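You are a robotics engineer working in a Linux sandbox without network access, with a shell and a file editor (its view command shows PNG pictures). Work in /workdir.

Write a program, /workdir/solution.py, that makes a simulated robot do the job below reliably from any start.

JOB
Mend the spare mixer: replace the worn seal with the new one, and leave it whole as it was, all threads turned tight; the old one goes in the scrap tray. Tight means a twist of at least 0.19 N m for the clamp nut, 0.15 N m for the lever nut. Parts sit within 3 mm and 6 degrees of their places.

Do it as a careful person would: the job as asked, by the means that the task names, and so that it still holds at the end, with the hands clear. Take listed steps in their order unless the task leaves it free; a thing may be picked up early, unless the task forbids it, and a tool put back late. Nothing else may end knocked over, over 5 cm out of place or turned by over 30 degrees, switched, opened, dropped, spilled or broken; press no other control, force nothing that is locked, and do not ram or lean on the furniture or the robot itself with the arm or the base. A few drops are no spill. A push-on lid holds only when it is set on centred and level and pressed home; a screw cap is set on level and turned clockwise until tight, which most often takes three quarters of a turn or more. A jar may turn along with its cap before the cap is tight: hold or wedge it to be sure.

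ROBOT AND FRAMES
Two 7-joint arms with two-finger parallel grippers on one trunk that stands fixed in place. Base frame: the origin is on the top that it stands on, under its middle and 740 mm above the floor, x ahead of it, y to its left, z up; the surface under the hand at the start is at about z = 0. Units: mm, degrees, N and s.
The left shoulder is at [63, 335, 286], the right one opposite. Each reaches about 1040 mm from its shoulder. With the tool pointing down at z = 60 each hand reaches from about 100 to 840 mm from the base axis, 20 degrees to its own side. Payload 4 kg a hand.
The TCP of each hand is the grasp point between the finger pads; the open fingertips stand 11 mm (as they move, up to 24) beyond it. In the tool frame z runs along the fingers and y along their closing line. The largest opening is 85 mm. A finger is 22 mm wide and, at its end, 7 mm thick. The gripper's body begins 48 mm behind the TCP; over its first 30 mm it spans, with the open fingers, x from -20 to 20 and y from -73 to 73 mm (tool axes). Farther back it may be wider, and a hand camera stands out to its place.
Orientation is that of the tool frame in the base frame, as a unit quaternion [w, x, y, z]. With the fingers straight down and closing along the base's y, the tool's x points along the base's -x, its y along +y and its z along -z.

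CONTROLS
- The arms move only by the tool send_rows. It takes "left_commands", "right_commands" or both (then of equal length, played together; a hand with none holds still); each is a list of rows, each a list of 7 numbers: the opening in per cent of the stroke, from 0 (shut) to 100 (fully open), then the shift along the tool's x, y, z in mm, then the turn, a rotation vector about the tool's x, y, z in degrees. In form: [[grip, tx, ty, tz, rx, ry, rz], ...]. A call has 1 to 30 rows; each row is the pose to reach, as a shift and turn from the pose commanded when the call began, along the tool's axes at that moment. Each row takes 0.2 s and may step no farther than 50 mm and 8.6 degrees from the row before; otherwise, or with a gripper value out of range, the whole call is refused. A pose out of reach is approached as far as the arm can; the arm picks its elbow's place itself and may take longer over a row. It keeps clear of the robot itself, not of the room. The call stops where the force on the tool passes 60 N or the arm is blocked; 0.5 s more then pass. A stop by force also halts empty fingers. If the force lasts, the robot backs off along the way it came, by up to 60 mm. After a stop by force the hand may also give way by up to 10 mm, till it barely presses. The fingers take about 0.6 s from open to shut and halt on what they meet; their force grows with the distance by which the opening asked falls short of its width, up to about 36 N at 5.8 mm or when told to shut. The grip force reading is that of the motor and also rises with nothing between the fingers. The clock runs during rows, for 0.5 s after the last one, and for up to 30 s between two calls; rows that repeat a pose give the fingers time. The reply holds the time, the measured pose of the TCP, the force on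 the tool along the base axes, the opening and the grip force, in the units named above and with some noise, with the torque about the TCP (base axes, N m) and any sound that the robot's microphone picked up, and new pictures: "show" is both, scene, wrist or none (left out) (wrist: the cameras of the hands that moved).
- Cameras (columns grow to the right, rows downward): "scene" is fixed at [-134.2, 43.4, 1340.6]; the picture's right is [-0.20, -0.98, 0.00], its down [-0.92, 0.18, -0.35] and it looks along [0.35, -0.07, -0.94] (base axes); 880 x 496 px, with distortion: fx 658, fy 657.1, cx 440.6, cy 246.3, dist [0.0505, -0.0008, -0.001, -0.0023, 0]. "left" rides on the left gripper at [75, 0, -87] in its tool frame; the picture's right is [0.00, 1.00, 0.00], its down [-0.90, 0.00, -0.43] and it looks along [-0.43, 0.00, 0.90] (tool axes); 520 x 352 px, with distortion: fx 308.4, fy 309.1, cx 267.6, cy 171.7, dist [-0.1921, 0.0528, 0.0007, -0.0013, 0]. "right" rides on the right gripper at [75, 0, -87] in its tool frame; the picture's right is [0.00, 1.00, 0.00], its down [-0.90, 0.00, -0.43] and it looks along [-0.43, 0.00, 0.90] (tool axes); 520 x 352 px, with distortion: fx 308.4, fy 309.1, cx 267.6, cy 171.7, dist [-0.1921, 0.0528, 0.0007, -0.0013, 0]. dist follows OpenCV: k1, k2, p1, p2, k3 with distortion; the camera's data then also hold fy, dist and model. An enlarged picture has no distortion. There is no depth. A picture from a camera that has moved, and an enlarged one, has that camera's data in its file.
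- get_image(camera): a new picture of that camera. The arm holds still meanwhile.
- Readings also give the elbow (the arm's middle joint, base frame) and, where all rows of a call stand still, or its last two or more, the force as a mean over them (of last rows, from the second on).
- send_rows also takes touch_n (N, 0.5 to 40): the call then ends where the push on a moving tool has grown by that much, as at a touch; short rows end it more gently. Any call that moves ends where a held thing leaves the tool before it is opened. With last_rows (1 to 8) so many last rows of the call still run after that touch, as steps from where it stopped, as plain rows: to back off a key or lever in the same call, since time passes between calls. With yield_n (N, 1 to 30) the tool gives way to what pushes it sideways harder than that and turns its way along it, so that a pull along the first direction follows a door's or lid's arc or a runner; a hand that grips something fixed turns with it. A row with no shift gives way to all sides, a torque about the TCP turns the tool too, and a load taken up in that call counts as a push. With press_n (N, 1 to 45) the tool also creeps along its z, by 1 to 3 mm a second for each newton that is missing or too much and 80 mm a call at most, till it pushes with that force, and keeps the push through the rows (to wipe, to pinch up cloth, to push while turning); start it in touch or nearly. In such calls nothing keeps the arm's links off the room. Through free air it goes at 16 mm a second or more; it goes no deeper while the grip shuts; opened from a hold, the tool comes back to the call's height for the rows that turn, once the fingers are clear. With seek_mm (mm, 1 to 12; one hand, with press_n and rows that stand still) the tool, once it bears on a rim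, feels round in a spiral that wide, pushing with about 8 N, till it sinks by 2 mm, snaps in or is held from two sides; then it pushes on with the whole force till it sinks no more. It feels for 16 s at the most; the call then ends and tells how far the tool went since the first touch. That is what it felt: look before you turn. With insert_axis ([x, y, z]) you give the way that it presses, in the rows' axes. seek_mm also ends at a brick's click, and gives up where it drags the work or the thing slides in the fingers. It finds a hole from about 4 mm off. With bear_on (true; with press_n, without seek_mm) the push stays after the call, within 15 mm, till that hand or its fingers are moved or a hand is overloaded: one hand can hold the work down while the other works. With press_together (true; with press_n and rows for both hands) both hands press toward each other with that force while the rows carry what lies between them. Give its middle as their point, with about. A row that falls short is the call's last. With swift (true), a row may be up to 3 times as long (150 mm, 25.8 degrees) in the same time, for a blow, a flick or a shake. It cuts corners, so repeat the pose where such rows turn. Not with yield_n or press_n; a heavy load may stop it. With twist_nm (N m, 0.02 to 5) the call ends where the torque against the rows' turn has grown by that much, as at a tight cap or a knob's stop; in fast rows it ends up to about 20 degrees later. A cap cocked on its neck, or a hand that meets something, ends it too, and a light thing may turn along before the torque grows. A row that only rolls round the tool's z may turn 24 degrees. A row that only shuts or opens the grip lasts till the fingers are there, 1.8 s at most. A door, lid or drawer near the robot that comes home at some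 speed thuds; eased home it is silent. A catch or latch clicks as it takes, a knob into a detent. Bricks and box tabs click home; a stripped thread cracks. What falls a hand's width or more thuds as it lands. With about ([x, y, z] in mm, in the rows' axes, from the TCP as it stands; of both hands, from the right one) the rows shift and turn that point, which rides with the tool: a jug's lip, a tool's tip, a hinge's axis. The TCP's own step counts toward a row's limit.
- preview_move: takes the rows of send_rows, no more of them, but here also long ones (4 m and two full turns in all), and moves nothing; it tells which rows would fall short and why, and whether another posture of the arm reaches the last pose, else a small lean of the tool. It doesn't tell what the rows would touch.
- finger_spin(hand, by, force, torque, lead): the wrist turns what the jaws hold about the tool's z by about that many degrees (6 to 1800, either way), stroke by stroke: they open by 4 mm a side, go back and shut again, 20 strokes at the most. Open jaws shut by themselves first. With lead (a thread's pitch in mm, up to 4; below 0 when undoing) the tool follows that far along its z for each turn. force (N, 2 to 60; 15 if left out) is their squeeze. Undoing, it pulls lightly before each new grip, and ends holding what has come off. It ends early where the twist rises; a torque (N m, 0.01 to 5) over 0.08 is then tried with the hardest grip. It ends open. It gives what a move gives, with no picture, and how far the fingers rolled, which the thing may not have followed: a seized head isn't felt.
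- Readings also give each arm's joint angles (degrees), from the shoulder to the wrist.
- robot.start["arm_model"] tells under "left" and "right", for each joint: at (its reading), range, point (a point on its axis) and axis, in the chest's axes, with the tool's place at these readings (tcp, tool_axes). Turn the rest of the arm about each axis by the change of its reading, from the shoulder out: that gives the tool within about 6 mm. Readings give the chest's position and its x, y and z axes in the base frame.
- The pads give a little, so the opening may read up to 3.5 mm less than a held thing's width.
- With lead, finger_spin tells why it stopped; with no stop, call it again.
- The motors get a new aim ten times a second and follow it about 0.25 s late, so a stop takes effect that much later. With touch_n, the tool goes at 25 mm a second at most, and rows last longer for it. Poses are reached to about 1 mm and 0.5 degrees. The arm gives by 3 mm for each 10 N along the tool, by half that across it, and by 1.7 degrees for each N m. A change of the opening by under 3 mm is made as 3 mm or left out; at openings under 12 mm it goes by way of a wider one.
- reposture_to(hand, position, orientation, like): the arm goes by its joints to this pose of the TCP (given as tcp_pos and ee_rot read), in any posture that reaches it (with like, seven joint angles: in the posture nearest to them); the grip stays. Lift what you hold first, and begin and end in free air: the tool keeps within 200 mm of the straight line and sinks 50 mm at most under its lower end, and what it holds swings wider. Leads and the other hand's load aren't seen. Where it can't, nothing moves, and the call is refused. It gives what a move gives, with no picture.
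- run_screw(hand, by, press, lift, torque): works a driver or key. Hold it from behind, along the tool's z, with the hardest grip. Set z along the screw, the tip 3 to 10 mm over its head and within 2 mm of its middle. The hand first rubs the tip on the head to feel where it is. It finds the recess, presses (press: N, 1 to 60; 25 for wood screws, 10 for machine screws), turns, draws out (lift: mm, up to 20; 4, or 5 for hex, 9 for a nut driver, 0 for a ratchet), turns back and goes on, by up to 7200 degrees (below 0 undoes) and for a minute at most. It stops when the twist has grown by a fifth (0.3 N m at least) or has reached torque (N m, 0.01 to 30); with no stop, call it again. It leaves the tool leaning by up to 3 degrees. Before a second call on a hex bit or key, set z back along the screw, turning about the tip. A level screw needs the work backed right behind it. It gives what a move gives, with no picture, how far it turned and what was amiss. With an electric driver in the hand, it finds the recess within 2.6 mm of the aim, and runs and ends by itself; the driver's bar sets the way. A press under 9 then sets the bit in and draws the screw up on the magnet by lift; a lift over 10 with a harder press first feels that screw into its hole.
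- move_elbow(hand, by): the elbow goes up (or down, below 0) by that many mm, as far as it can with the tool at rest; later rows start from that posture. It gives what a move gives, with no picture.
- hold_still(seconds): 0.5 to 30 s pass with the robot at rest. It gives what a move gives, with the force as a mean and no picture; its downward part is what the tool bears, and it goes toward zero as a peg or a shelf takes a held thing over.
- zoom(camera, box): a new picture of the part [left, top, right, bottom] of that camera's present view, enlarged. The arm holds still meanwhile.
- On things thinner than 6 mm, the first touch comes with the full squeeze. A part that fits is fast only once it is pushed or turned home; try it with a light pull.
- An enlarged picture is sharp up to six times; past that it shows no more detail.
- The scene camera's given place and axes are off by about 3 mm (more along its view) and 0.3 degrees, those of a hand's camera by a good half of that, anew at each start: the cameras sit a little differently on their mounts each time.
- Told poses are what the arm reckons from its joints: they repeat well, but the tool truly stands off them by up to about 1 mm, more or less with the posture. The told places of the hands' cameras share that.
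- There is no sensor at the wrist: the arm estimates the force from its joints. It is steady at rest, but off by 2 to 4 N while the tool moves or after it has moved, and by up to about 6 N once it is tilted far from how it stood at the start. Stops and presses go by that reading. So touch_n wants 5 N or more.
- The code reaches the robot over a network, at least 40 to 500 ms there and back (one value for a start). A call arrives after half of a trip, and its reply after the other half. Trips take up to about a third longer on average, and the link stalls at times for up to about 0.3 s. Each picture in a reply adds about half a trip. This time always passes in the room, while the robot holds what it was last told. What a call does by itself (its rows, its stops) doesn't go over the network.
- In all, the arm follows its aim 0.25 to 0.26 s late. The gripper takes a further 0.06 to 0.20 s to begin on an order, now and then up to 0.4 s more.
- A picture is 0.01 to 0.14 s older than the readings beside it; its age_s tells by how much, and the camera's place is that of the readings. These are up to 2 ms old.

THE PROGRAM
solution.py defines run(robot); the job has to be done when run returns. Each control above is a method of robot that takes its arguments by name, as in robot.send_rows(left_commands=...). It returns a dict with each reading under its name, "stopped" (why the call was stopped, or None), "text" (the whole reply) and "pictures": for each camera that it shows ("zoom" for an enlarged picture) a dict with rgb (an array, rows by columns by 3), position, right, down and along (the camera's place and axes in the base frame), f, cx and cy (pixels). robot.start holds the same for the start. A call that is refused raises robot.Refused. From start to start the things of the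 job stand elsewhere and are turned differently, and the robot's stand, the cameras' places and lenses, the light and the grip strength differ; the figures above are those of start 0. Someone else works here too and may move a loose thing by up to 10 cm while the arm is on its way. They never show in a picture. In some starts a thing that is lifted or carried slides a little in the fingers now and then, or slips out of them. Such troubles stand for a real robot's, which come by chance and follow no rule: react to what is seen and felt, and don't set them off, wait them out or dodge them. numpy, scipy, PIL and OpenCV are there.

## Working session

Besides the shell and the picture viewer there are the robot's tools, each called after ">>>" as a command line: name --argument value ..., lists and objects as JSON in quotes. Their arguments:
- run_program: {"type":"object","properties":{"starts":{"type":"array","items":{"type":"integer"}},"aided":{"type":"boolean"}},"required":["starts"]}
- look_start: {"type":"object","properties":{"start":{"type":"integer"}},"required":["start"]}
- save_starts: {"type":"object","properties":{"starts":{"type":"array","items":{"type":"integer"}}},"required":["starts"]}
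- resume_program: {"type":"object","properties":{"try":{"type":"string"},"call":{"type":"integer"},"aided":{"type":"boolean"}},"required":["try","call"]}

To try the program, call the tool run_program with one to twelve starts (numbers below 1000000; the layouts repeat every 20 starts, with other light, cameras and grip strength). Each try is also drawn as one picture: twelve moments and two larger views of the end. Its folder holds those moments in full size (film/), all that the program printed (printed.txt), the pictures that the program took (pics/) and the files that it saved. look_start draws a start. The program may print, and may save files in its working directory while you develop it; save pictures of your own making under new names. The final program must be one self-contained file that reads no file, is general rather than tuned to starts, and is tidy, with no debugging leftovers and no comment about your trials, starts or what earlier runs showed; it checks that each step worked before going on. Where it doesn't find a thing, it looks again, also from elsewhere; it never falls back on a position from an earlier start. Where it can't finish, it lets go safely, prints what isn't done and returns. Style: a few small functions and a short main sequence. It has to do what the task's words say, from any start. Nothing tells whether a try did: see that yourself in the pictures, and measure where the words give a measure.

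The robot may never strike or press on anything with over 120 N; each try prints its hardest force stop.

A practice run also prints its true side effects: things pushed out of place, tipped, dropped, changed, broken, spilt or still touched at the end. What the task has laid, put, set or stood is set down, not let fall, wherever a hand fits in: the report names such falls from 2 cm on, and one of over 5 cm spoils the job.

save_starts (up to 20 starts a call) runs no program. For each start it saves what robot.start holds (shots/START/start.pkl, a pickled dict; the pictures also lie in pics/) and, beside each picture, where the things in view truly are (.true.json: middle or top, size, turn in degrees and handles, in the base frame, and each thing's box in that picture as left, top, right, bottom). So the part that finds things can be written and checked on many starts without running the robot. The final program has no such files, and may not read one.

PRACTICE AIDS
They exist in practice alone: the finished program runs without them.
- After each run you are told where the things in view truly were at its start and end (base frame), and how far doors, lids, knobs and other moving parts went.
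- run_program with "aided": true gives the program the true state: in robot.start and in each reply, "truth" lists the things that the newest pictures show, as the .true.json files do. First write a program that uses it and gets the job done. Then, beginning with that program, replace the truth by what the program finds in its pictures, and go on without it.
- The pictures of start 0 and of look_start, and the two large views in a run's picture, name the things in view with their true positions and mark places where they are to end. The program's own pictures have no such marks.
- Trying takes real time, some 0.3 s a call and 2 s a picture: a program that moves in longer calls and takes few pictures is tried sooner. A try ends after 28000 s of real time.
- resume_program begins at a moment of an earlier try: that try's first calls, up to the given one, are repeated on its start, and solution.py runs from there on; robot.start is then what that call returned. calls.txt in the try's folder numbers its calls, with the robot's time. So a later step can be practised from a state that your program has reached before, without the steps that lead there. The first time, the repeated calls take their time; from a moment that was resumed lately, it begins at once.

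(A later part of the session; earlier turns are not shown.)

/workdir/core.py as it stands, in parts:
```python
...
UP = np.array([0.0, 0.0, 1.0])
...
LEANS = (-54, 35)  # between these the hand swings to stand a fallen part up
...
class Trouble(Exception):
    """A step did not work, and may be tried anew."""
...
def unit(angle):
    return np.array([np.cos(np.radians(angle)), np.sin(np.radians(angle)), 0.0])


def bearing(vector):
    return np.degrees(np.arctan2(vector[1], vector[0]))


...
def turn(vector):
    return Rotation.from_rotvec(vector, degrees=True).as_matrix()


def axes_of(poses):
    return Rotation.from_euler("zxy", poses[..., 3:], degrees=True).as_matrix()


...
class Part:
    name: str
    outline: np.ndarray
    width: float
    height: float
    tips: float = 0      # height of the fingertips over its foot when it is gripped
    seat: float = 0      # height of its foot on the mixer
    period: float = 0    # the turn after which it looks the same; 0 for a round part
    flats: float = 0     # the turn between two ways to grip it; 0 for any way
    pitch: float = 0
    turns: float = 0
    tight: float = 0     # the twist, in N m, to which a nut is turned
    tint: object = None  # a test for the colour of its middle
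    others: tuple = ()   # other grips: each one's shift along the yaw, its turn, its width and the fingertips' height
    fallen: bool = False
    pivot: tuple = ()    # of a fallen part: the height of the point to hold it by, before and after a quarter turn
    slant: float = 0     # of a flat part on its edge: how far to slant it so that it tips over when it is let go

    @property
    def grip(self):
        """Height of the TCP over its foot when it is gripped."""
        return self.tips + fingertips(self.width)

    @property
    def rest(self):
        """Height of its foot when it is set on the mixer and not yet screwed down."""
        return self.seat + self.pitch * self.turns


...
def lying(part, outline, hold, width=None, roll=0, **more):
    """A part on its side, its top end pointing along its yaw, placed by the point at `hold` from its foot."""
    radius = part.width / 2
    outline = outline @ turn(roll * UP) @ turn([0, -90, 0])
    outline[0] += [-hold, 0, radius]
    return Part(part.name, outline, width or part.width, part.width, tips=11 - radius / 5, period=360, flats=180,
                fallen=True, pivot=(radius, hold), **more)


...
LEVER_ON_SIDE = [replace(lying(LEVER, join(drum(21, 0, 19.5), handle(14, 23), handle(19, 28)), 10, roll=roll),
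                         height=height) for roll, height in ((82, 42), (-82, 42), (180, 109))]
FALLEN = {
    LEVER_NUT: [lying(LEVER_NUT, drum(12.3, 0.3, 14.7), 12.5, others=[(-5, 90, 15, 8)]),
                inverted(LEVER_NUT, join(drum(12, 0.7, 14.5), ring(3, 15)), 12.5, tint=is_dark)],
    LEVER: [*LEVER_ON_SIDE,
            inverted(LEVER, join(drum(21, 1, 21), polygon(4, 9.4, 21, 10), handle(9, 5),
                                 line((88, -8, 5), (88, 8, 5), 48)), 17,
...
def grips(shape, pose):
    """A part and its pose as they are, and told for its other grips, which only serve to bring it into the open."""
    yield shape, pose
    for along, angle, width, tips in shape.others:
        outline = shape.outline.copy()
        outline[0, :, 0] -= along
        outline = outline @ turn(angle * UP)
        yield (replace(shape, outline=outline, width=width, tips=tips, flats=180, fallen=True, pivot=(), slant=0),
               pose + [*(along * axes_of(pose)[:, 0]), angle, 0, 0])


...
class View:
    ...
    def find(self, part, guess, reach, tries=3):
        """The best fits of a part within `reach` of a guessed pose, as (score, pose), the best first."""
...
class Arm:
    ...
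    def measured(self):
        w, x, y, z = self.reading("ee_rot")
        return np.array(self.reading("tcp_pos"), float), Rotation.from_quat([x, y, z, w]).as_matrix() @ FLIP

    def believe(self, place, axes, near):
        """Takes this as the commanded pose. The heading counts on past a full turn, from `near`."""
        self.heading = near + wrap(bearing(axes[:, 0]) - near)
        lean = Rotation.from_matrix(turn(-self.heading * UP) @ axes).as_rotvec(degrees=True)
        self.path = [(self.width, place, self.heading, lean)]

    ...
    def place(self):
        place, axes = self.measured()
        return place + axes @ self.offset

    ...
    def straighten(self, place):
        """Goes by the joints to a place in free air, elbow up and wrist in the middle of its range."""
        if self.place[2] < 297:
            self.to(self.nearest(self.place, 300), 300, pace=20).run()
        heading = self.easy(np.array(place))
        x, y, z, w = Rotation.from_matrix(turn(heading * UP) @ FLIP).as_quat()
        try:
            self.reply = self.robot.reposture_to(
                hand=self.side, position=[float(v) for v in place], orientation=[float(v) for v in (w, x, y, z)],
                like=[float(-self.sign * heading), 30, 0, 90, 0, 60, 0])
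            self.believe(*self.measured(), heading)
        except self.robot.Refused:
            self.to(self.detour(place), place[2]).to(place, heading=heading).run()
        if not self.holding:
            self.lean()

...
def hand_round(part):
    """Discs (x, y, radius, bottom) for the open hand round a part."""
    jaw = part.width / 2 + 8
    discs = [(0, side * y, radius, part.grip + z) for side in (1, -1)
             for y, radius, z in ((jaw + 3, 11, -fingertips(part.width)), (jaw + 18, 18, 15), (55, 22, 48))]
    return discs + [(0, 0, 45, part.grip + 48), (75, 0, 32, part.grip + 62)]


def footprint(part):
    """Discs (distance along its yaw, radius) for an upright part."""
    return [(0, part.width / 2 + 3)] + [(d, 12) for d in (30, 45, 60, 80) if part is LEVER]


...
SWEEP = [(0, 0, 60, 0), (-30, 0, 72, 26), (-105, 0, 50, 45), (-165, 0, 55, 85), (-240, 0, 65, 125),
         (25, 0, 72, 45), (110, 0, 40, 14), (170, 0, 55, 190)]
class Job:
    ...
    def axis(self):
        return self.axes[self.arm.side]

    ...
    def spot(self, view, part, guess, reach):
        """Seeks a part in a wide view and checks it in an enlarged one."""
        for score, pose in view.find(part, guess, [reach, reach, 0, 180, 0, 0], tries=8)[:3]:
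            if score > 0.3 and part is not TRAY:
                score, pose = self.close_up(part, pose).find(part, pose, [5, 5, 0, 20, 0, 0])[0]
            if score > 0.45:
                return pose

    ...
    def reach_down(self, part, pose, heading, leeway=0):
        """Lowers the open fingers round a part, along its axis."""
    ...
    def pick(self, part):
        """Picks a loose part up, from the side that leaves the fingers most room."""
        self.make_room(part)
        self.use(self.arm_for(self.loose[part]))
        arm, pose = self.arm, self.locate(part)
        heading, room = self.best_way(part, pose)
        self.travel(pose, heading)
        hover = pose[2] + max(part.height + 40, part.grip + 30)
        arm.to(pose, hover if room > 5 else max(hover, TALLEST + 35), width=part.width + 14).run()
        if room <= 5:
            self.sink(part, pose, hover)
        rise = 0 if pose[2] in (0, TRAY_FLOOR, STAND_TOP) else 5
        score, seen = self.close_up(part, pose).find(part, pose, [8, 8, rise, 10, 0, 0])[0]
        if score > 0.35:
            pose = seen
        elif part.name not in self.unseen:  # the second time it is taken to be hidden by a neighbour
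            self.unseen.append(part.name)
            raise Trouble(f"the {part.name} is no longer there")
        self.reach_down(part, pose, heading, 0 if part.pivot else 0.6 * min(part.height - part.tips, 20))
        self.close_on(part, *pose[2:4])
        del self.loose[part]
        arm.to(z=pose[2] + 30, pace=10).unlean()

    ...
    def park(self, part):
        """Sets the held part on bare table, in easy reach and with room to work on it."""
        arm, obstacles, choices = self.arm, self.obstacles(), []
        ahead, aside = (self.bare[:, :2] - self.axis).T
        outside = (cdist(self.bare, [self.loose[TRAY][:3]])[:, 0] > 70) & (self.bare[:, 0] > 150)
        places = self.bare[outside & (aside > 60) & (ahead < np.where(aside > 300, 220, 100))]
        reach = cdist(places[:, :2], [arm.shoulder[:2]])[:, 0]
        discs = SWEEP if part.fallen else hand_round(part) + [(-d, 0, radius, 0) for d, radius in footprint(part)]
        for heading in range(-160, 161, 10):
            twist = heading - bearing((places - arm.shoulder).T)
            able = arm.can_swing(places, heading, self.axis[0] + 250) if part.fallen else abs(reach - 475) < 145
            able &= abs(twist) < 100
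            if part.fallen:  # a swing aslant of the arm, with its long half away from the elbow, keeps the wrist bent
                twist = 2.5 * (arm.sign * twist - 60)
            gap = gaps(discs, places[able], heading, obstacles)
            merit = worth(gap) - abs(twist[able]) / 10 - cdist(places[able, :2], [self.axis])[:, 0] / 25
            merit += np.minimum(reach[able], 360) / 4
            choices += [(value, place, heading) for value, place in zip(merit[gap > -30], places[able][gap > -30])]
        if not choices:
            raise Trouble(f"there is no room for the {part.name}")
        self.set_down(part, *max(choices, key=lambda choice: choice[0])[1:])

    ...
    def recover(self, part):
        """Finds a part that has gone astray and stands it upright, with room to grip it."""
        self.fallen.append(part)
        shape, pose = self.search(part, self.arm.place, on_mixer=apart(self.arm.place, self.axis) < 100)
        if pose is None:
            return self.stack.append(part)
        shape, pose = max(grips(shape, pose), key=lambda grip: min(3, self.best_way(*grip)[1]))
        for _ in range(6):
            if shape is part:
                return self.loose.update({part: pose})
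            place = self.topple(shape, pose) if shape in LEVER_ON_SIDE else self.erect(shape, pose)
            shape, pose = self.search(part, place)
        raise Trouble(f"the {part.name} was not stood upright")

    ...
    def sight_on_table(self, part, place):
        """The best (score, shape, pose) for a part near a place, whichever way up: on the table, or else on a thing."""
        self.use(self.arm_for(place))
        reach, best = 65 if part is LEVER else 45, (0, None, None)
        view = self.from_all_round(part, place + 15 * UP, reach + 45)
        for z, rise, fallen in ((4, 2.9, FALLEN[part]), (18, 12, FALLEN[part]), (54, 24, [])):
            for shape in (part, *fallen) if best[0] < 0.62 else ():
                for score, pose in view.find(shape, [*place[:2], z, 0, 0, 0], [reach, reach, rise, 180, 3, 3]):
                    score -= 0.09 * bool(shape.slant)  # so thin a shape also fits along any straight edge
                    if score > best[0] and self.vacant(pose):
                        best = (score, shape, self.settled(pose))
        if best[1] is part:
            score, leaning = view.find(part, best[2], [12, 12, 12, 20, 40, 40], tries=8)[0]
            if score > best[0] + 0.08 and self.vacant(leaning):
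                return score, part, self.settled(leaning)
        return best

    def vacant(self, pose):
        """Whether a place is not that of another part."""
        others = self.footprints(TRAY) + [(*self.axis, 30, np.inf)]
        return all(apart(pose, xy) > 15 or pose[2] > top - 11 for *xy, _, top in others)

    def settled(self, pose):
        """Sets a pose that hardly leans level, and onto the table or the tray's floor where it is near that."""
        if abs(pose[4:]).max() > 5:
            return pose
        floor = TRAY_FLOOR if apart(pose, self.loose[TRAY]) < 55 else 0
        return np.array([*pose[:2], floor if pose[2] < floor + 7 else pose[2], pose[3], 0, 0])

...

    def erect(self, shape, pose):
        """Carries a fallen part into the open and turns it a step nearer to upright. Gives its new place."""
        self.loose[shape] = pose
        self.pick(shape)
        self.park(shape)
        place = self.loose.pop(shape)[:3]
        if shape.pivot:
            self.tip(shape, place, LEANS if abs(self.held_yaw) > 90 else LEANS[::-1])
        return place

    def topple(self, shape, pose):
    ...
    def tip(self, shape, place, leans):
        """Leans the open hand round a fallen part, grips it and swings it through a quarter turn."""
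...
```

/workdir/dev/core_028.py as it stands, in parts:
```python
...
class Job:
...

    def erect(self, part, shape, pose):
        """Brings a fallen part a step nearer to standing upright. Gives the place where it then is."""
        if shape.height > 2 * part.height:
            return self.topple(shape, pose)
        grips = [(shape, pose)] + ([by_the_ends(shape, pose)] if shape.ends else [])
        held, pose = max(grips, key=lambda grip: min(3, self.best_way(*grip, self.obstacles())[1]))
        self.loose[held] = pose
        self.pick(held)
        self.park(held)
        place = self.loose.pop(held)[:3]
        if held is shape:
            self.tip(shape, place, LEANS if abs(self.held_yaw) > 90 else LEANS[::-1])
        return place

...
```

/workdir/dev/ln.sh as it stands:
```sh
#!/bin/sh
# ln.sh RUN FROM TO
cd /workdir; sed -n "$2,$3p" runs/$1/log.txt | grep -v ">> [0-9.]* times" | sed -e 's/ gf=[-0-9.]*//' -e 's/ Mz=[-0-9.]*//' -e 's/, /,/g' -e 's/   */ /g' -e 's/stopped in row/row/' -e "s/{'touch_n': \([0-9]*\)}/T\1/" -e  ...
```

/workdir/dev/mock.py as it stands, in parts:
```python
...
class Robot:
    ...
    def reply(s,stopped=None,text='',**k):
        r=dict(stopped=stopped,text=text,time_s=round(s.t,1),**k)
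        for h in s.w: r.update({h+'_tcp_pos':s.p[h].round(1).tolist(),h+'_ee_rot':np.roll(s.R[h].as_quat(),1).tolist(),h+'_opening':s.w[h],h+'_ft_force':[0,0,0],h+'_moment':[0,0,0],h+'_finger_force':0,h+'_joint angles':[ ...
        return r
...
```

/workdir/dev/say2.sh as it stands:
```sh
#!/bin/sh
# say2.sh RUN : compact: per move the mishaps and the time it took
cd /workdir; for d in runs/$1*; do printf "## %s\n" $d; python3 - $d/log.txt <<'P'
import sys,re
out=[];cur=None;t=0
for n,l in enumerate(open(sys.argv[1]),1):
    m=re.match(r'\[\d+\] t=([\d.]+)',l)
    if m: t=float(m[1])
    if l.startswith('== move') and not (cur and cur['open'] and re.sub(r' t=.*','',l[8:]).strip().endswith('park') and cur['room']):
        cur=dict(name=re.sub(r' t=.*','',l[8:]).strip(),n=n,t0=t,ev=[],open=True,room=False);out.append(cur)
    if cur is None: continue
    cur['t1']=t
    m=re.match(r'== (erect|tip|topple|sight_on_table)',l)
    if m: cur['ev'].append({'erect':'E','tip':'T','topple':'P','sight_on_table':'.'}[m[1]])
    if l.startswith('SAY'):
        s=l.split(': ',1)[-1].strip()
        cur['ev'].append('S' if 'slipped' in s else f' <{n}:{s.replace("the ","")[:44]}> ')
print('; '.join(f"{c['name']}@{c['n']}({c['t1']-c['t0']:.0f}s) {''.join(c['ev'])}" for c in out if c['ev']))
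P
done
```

```bash
cd /workdir; J=1 W=200 dev/ln.sh 041_start364 852 890 | grep -v "FIND\|sight_on" | cut -c1-200 | head -40;  J=1 W=200 dev/ln.sh 041_start362 262 296 | grep -v "== \|>> heard" | cut -c1-200
```

```text
[600] travel r p=[203.0,177.4,288.3] F=[-1.4,-2.6,-2.9] w=49.6 j=[39,79,-78,31,4,117,-81] 
[601] release r p=[202.9,177.5,288.3] F=[-1.9,-3.4,-1.6] w=64.0 j=[39,80,-80,31,6,117,-82] 
 >> heard: thud
[602] withdraw r p=[204.5,178.0,300.6] F=[-2.3,-2.2,-0.6] w=64.0 j=[39,79,-80,31,5,117,-83] 
== move cover juggle call=602
== pick cover call=602
[603] use r reposture_to p=[351.4,39.4,361.1] F=[-2.0,-2.7,-0.1] w=64.0 j=[11,60,-67,45,-1,113,-70] STOP stopped (right hand): the force on the tool passed its limit at 60 N (the readings are fro
 >> the right forearm leant on something,up to 75 N
 >> hardest press of base,trunk or arm so far: 64 N
 >> stopped (right hand): the force on the tool passed its limit at 60 N (the readings are from after the stop); the commanded pose is now the measured one
[604] use l reposture_to p=[279.4,-120.1,330.0] F=[2.3,-2.3,0.4] w=85.3 j=[62,26,-2,67,1,85,0] 
[605] travel l p=[306.4,-46.9,329.8] F=[0.2,-2.7,-1.2] w=85.3 j=[56,19,0,78,0,82,-2] STOP row 5 (right hand): the arm was blocked (hand on the other arm); the commanded 
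SAY cover: the left arm did not get there: row 5 (right hand): the arm was blocked (hand on the other arm); the commanded pose is now the measured one
== back_off cover call=605
[606] back_off l p=[305.5,-48.0,350.1] F=[-0.2,-2.5,-0.5] w=85.3 j=[55,18,-1,75,0,85,-1] 
== pick cover call=606
[607] travel l p=[317.4,-13.2,352.1] F=[-1.3,-2.9,-3.0] w=84.8 j=[52,15,0,79,0,84,-2] STOP row 3 (right hand): the arm was blocked (hand on the other arm); the commanded 
SAY cover: the left arm did not get there: row 3 (right hand): the arm was blocked (hand on the other arm); the commanded pose is now the measured one
== back_off cover call=607
[608] back_off l p=[318.0,-13.3,372.2] F=[0.7,-1.7,-0.2] w=85.3 j=[52,15,0,75,0,88,-2] 
== pick cover call=608
[609] travel l p=[323.6,2.4,372.6] F=[-1.3,-2.4,-0.5] w=85.7 j=[51,14,0,77,0,87,-3] STOP row 3 (right hand): the arm was blocked (hand on the other arm); the commanded 
SAY cover: the left arm did not get there: row 3 (right hand): the arm was blocked (hand on the other arm); the commanded pose is now the measured one
== back_off cover call=609
[610] back_off l p=[324.1,2.3,392.2] F=[1.4,-2.2,-0.9] w=85.3 j=[50,14,0,73,0,91,-3] 
== pick cover call=610
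[611] travel l p=[348.0,58.3,395.0] F=[-3.0,-4.4,0.1] w=85.3 j=[45,10,2,78,0,90,-3] STOP row 4 (right hand): the arm was blocked (hand on the other arm); the commanded 
SAY cover: the left arm did not get there: row 4 (right hand): the arm was blocked (hand on the other arm); the commanded pose is now the measured one
== back_off cover call=611
[612] back_off l p=[347.4,56.3,414.3] F=[-0.2,-1.6,-0.3] w=85.3 j=[45,11,2,74,0,94,-3] 
== pick cover call=612
[613] travel l p=[390.4,152.4,409.7] F=[-2.9,-5.7,0.7] w=85.3 j=[33,7,8,79,-3,92,1] STOP row 6 (right hand): the arm was blocked (hand on the other arm); the commanded 
SAY cover: the left arm did not get there: row 6 (right hand): the arm was blocked (hand on the other arm); the commanded pose is now the measured one
== back_off cover call=613
[614] back_off l p=[392.2,153.0,429.2] F=[-0.1,-3.7,-1.5] w=85.3 j=[34,8,8,74,0,96,0] 
== pick cover call=614
[615] travel l p=[448.9,278.0,210.9] F=[-0.2,-4.2,-0.4] w=85.3 j=[19,17,15,105,-5,58,6] 
[187] release l p=[326.0,13.6,276.3] F=[3.2,-1.3,-2.1] w=73.5 j=[14,23,-49,92,18,72,-15] 
[188] back_off l p=[326.5,13.7,296.7] F=[3.5,0.1,-5.1] w=73.5 j=[15,22,-49,89,17,76,-14] 
[189] travel l p=[328.4,-20.1,280.7] F=[2.1,0.6,-1.7] w=85.1 j=[9,48,-89,85,48,93,66] 
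[191] travel l p=[327.9,-20.0,281.2] F=[0.5,-0.5,-1.2] w=85.1 j=[49,19,-4,87,1,73,0] 
[193] travel l p=[328.1,-19.6,281.0] F=[2.6,1.5,-2.4] w=85.1 j=[99,37,82,89,-36,85,-73] 
 FIND 194 sight_on_mixer cover [0.8] [329. -18.6 76.9 179.3 1. -0.4] err=[-0. 1.4 2.9] 0.0 tilt=0.0 1.3s
 FIND 194 sight_on_mixer cover [0.8,0.8,0.8] [328.7 -18.5 76.4 0. 1. -0.3] err=[-0.3 1.5 2.4] 0.0 tilt=0.0 46.3s
[195] travel l p=[328.7,-19.5,210.6] F=[2.9,-0.4,-0.9] w=85.1 j=[47,23,-6,95,3,61,-2] 
[196] inspect l p=[328.1,-19.1,215.9] F=[3.0,-1.3,-3.5] w=85.1 j=[47,23,-6,95,3,61,-2] 
 FIND 197 inspect cover [0.69,0.69,0.69] [327.6 -19.1 74.7 179.3 0. 0. ] err=[-1.4 0.9 0.7] 0.0 tilt=0.0 1.1s
[198] reach_down l p=[328.1,-19.1,215.6] F=[3.1,-1.3,-3.6] w=69.2 j=[47,23,-6,95,3,61,-2] 
[199] reach_down l p=[328.2,-19.8,175.9] F=[2.3,0.5,0.2] w=69.2 j=[47,26,-6,98,3,55,-2] 
[200] sink l T7 p=[328.3,-19.7,135.9] F=[1.2,-0.5,-2.1] w=69.2 j=[47,29,-6,102,4,48,-3] 
[201] close_on l p=[328.3,-19.2,136.0] F=[1.7,0.4,-1.0] w=55.3 j=[48,29,-6,102,4,48,-4] 
[202] take_off l p=[327.8,-18.2,139.3] F=[7.2,-6.3,-37.0] w=55.3 j=[47,29,-6,101,4,50,-3] 
SAY cover: the left arm did not get there: it fell short
[203] back_off l p=[328.2,-19.8,173.1] F=[0.4,-1.2,-1.0] w=12.0 j=[47,26,-7,99,3,54,-2] STOP row 6 (left hand): the held thing left the tool; the commanded pose is now the 
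[204] travel l p=[328.6,-19.9,240.9] F=[4.3,-1.1,-2.9] w=0.0 j=[46,22,-7,91,3,66,-2] STOP row 4 (left hand): the held thing left the tool; the commanded pose is now the 
SAY cover: the left arm did not get there: row 4 (left hand): the held thing left the tool; the commanded pose is now the measured one
[205] release l p=[328.5,-19.8,240.7] F=[4.3,-0.6,-2.6] w=14.1 j=[46,22,-7,91,3,66,-2] 
[206] back_off l p=[328.5,-19.9,260.7] F=[4.2,1.3,-3.7] w=14.1 j=[46,21,-7,89,2,70,-1] 
[207] travel l p=[328.2,-19.8,281.0] F=[2.5,-0.6,-1.2] w=85.1 j=[9,49,-91,85,49,93,65] 
```

```bash
cd /workdir; cp core.py dev/core_041.py
python3 - <<'E'
s=open('core.py').read()
def sub(a,b,n=1):
    global s
    assert s.count(a)==n,(a,s.count(a))
    s=s.replace(a,b)
sub('''    fallen: bool = False
''','''    fallen: bool = False
    rolls: bool = False  # whether it lies on its round side
''')
sub("                fallen=True, pivot=(radius, hold), **more)","                fallen=True, rolls=True, pivot=(radius, hold), **more)")
sub('''        yield (replace(shape, outline=outline, width=width, tips=tips, flats=180, fallen=True, pivot=(), slant=0),
               pose + [*(along * axes_of(pose)[:, 0]), angle, 0, 0])
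''','''        yield (Part(shape.name, outline, width, shape.height, tips, period=360, flats=180, tint=shape.tint, fallen=True),
               pose + [*(along * axes_of(pose)[:, 0]), angle, 0, 0])


def unrolled(shape, pose):
    """The pose of a part on its round side, told with a slope along its axis and none across."""
    ahead, _, up = axes_of(pose).T
    axes = turn(bearing(ahead) * UP) @ turn([0, -np.degrees(np.arcsin(ahead[2])), 0])
    foot = pose[:3] + shape.width / 2 * (up - axes[:, 2])
    return np.r_[foot, Rotation.from_matrix(axes).as_euler("zxy", degrees=True)]
''')
sub('''        if best[1] is part:
            score, leaning = view.find(part, best[2], [12, 12, 12, 20, 40, 40], tries=8)[0]
            if score > best[0] + 0.08 and self.vacant(leaning):
                return score, part, self.settled(leaning)
        return best
''','''        level, shape, pose = best
        if level > 0.3 and not shape.slant:
            score, leaning = view.find(shape, pose, [12, 12, 12, 20, 40, 40], tries=8)[0]
            if score > level + 0.08 and self.vacant(leaning):
                return score, shape, self.settled(unrolled(shape, leaning) if shape.rolls else leaning)
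        return best
''')
sub('''        self.reach_down(part, pose, heading, 0 if part.pivot else 0.6 * min(part.height - part.tips, 20))
''','''        spare = (part.height / 2 if part.rolls else part.height) - part.tips
        self.reach_down(part, pose, heading, leeway=0.6 * min(spare, 20))
''')
# a near search keeps the turn
sub('''        for score, pose in view.find(part, guess, [reach, reach, 0, 180, 0, 0], tries=8)[:3]:''',
    '''        for score, pose in view.find(part, guess, [reach, reach, 0, 4 * reach, 0, 0], tries=8)[:3]:''')
# only the left hand swings
sub('''        reach = cdist(places[:, :2], [arm.shoulder[:2]])[:, 0]
        discs = SWEEP if part.fallen else hand_round(part) + [(-d, 0, radius, 0) for d, radius in footprint(part)]
''','''        reach, left_reach = cdist([arm.shoulder[:2], self.left.shoulder[:2]], places[:, :2])
        swings = part.pivot and arm is self.left
        room = [(0, 65)] if part.fallen else footprint(part)
        discs = SWEEP if swings else hand_round(part) + [(-d, 0, radius, 0) for d, radius in room]
''')
sub('''self.axis[0] + 250) if part.fallen else abs(reach - 475) < 145''','''self.axis[0] + 250) if swings else abs(reach - 475) < 145''')
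sub('''            if part.fallen:  # a swing aslant''','''            if swings:  # a swing aslant''')
sub("(arm.sign * twist - 60)","(twist - 60)")
sub("merit += np.minimum(reach[able], 360) / 4","merit += np.minimum(left_reach[able], 360) / 4")
sub("if shape in LEVER_ON_SIDE else self.erect(shape, pose)","if shape in LEVER_ON_SIDE else self.erect(part, shape, pose)")
sub('''    def erect(self, shape, pose):
        """Carries a fallen part into the open and turns it a step nearer to upright. Gives its new place."""
''','''    def erect(self, part, shape, pose):
        """Carries a fallen part into the open, where the left hand turns it towards upright. Gives its new place."""
''')
sub('''        if shape.pivot:
            self.tip(shape, place, LEANS if abs(self.held_yaw) > 90 else LEANS[::-1])
        return place
''','''        if shape.pivot and self.arm is self.left:
            way = -1 if abs(self.held_yaw) > 90 else 1
            self.tip(shape, place, LEANS[::-way])
            if not shape.period:  # from its head it goes on at once, as its ends look alike when it lies
                place += way * (2 * shape.pivot[0] - shape.height) * unit(self.arm.heading)
                self.tip(FALLEN[part][0], place, LEANS[::-way])
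        return place
''')
sub('''            self.believe(*self.measured(), heading)
        except self.robot.Refused:''','''            self.believe(*self.measured(), heading)
            if self.reply["stopped"]:
                raise Trouble(f"the {self.side} arm did not get there: {self.reply['stopped']}")
        except self.robot.Refused:''')
open('core.py','w').write(s)
E
awk 'length>120' core.py; grep -h "reposture_to.*STOP" runs/0[34]*/log.txt | cut -c1-220 | head; sed -n '/^def _trace/,$p' dev/hook.py; ls runs/041_start366/state runs/041_start368/state runs/041_start367/state runs/041_start364/state | grep "recover\|:"
```

```text
        yield (Part(shape.name, outline, width, shape.height, tips, period=360, flats=180, tint=shape.tint, fallen=True),
[603] t=1605.7 use r reposture_to p=[351.4, 39.4, 361.1] F=[-2.0, -2.7, -0.1] Mz=-0.65 w=64.0 gf=0.0 j=[11, 60, -67, 45, -1, 113, -70] STOP stopped (right hand): the force on the tool passed its limit at 60 N (the readin
def _trace(name):
    f = getattr(Job, name)
    def g(self, *a, **k):
        _S['job'] = self; key = ' '.join([name, *(getattr(x, 'name', getattr(x, '__name__', '')) for x in a)]).strip(); top = not _S.get('depth')
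        if top and _S.get('resume'):
            if key != _S['resume']['key']: return
            _restore(self, _S.pop('resume'))
        if top: _save(self, key)
        if name == 'move': _S['part'] = a[0].name
        if name == 'recover': _save(self, key)
        _log('==', key, f"t={_S['t']} call={_S['n']}"); _S['depth'] = _S.get('depth', 0) + 1
        try: r = f(self, *a, **k)
        finally: _S['depth'] -= 1
        if name == 'calibrate': _log('  CAL', self.arm.side, self.axis, self.arm.mount)
        return r
    g.__name__ = name; setattr(Job, name, g)
for _n in ('survey', 'calibrate', 'move', 'take_off', 'park', 'scrap', 'pick', 'put_on', 'screw_on', 'back_off', 'recover', 'sight_on_table', 'sight_on_mixer', 'erect', 'tip', 'topple', 'centre_lever', 'drag'):
    if hasattr(Job, _n): _trace(_n)
_run = run
def run(robot):
    if '_RESUME' in globals():
        _S['resume'] = st = _pk.loads(_zl.decompress(_b64.b64decode(_RESUME))); start = dict(robot.start)
        start.update({'arm_model': {s: {'point': np.zeros((7, 3))} for s in ('left', 'right')}, 'chest position': [0, 0, 0], 'pictures': {'left': None, 'right': None}})
    r = _Robot(robot)
    if '_RESUME' in globals(): r.start = start
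    try: _run(r)
    except Exception:
        _log('FAILED', _tb.format_exc()[-900:]); print('FAILED', _tb.format_exc().strip().split('\n')[-1])
        r.get_image(camera='left'); r.get_image(camera='scene')
    _log('END', _S['t'], {n: _true(n) for n in ('lever nut', 'lever', 'cover', 'clamp nut', 'thrust ring', 'cartridge', 'new seal', 'worn seal')})
runs/041_start364/state:
090 recover cover.pkl
139 recover clamp nut.pkl
176 recover thrust ring.pkl
212 recover cartridge.pkl
313 recover new seal.pkl
360 recover cartridge.pkl
506 recover thrust ring.pkl
546 recover clamp nut.pkl
runs/041_start366/state:
074 recover lever.pkl
138 recover cover.pkl
203 recover thrust ring.pkl
253 recover worn seal.pkl
295 recover new seal.pkl
335 recover cartridge.pkl
514 recover cartridge.pkl
runs/041_start367/state:
058 recover lever nut.pkl
111 recover cover.pkl
307 recover cover.pkl
385 recover clamp nut.pkl
521 recover cartridge.pkl
runs/041_start368/state:
075 recover lever.pkl
172 recover cartridge.pkl
306 recover new seal.pkl
491 recover thrust ring.pkl
511 recover thrust ring.pkl
533 recover thrust ring.pkl
590 recover cover.pkl
```

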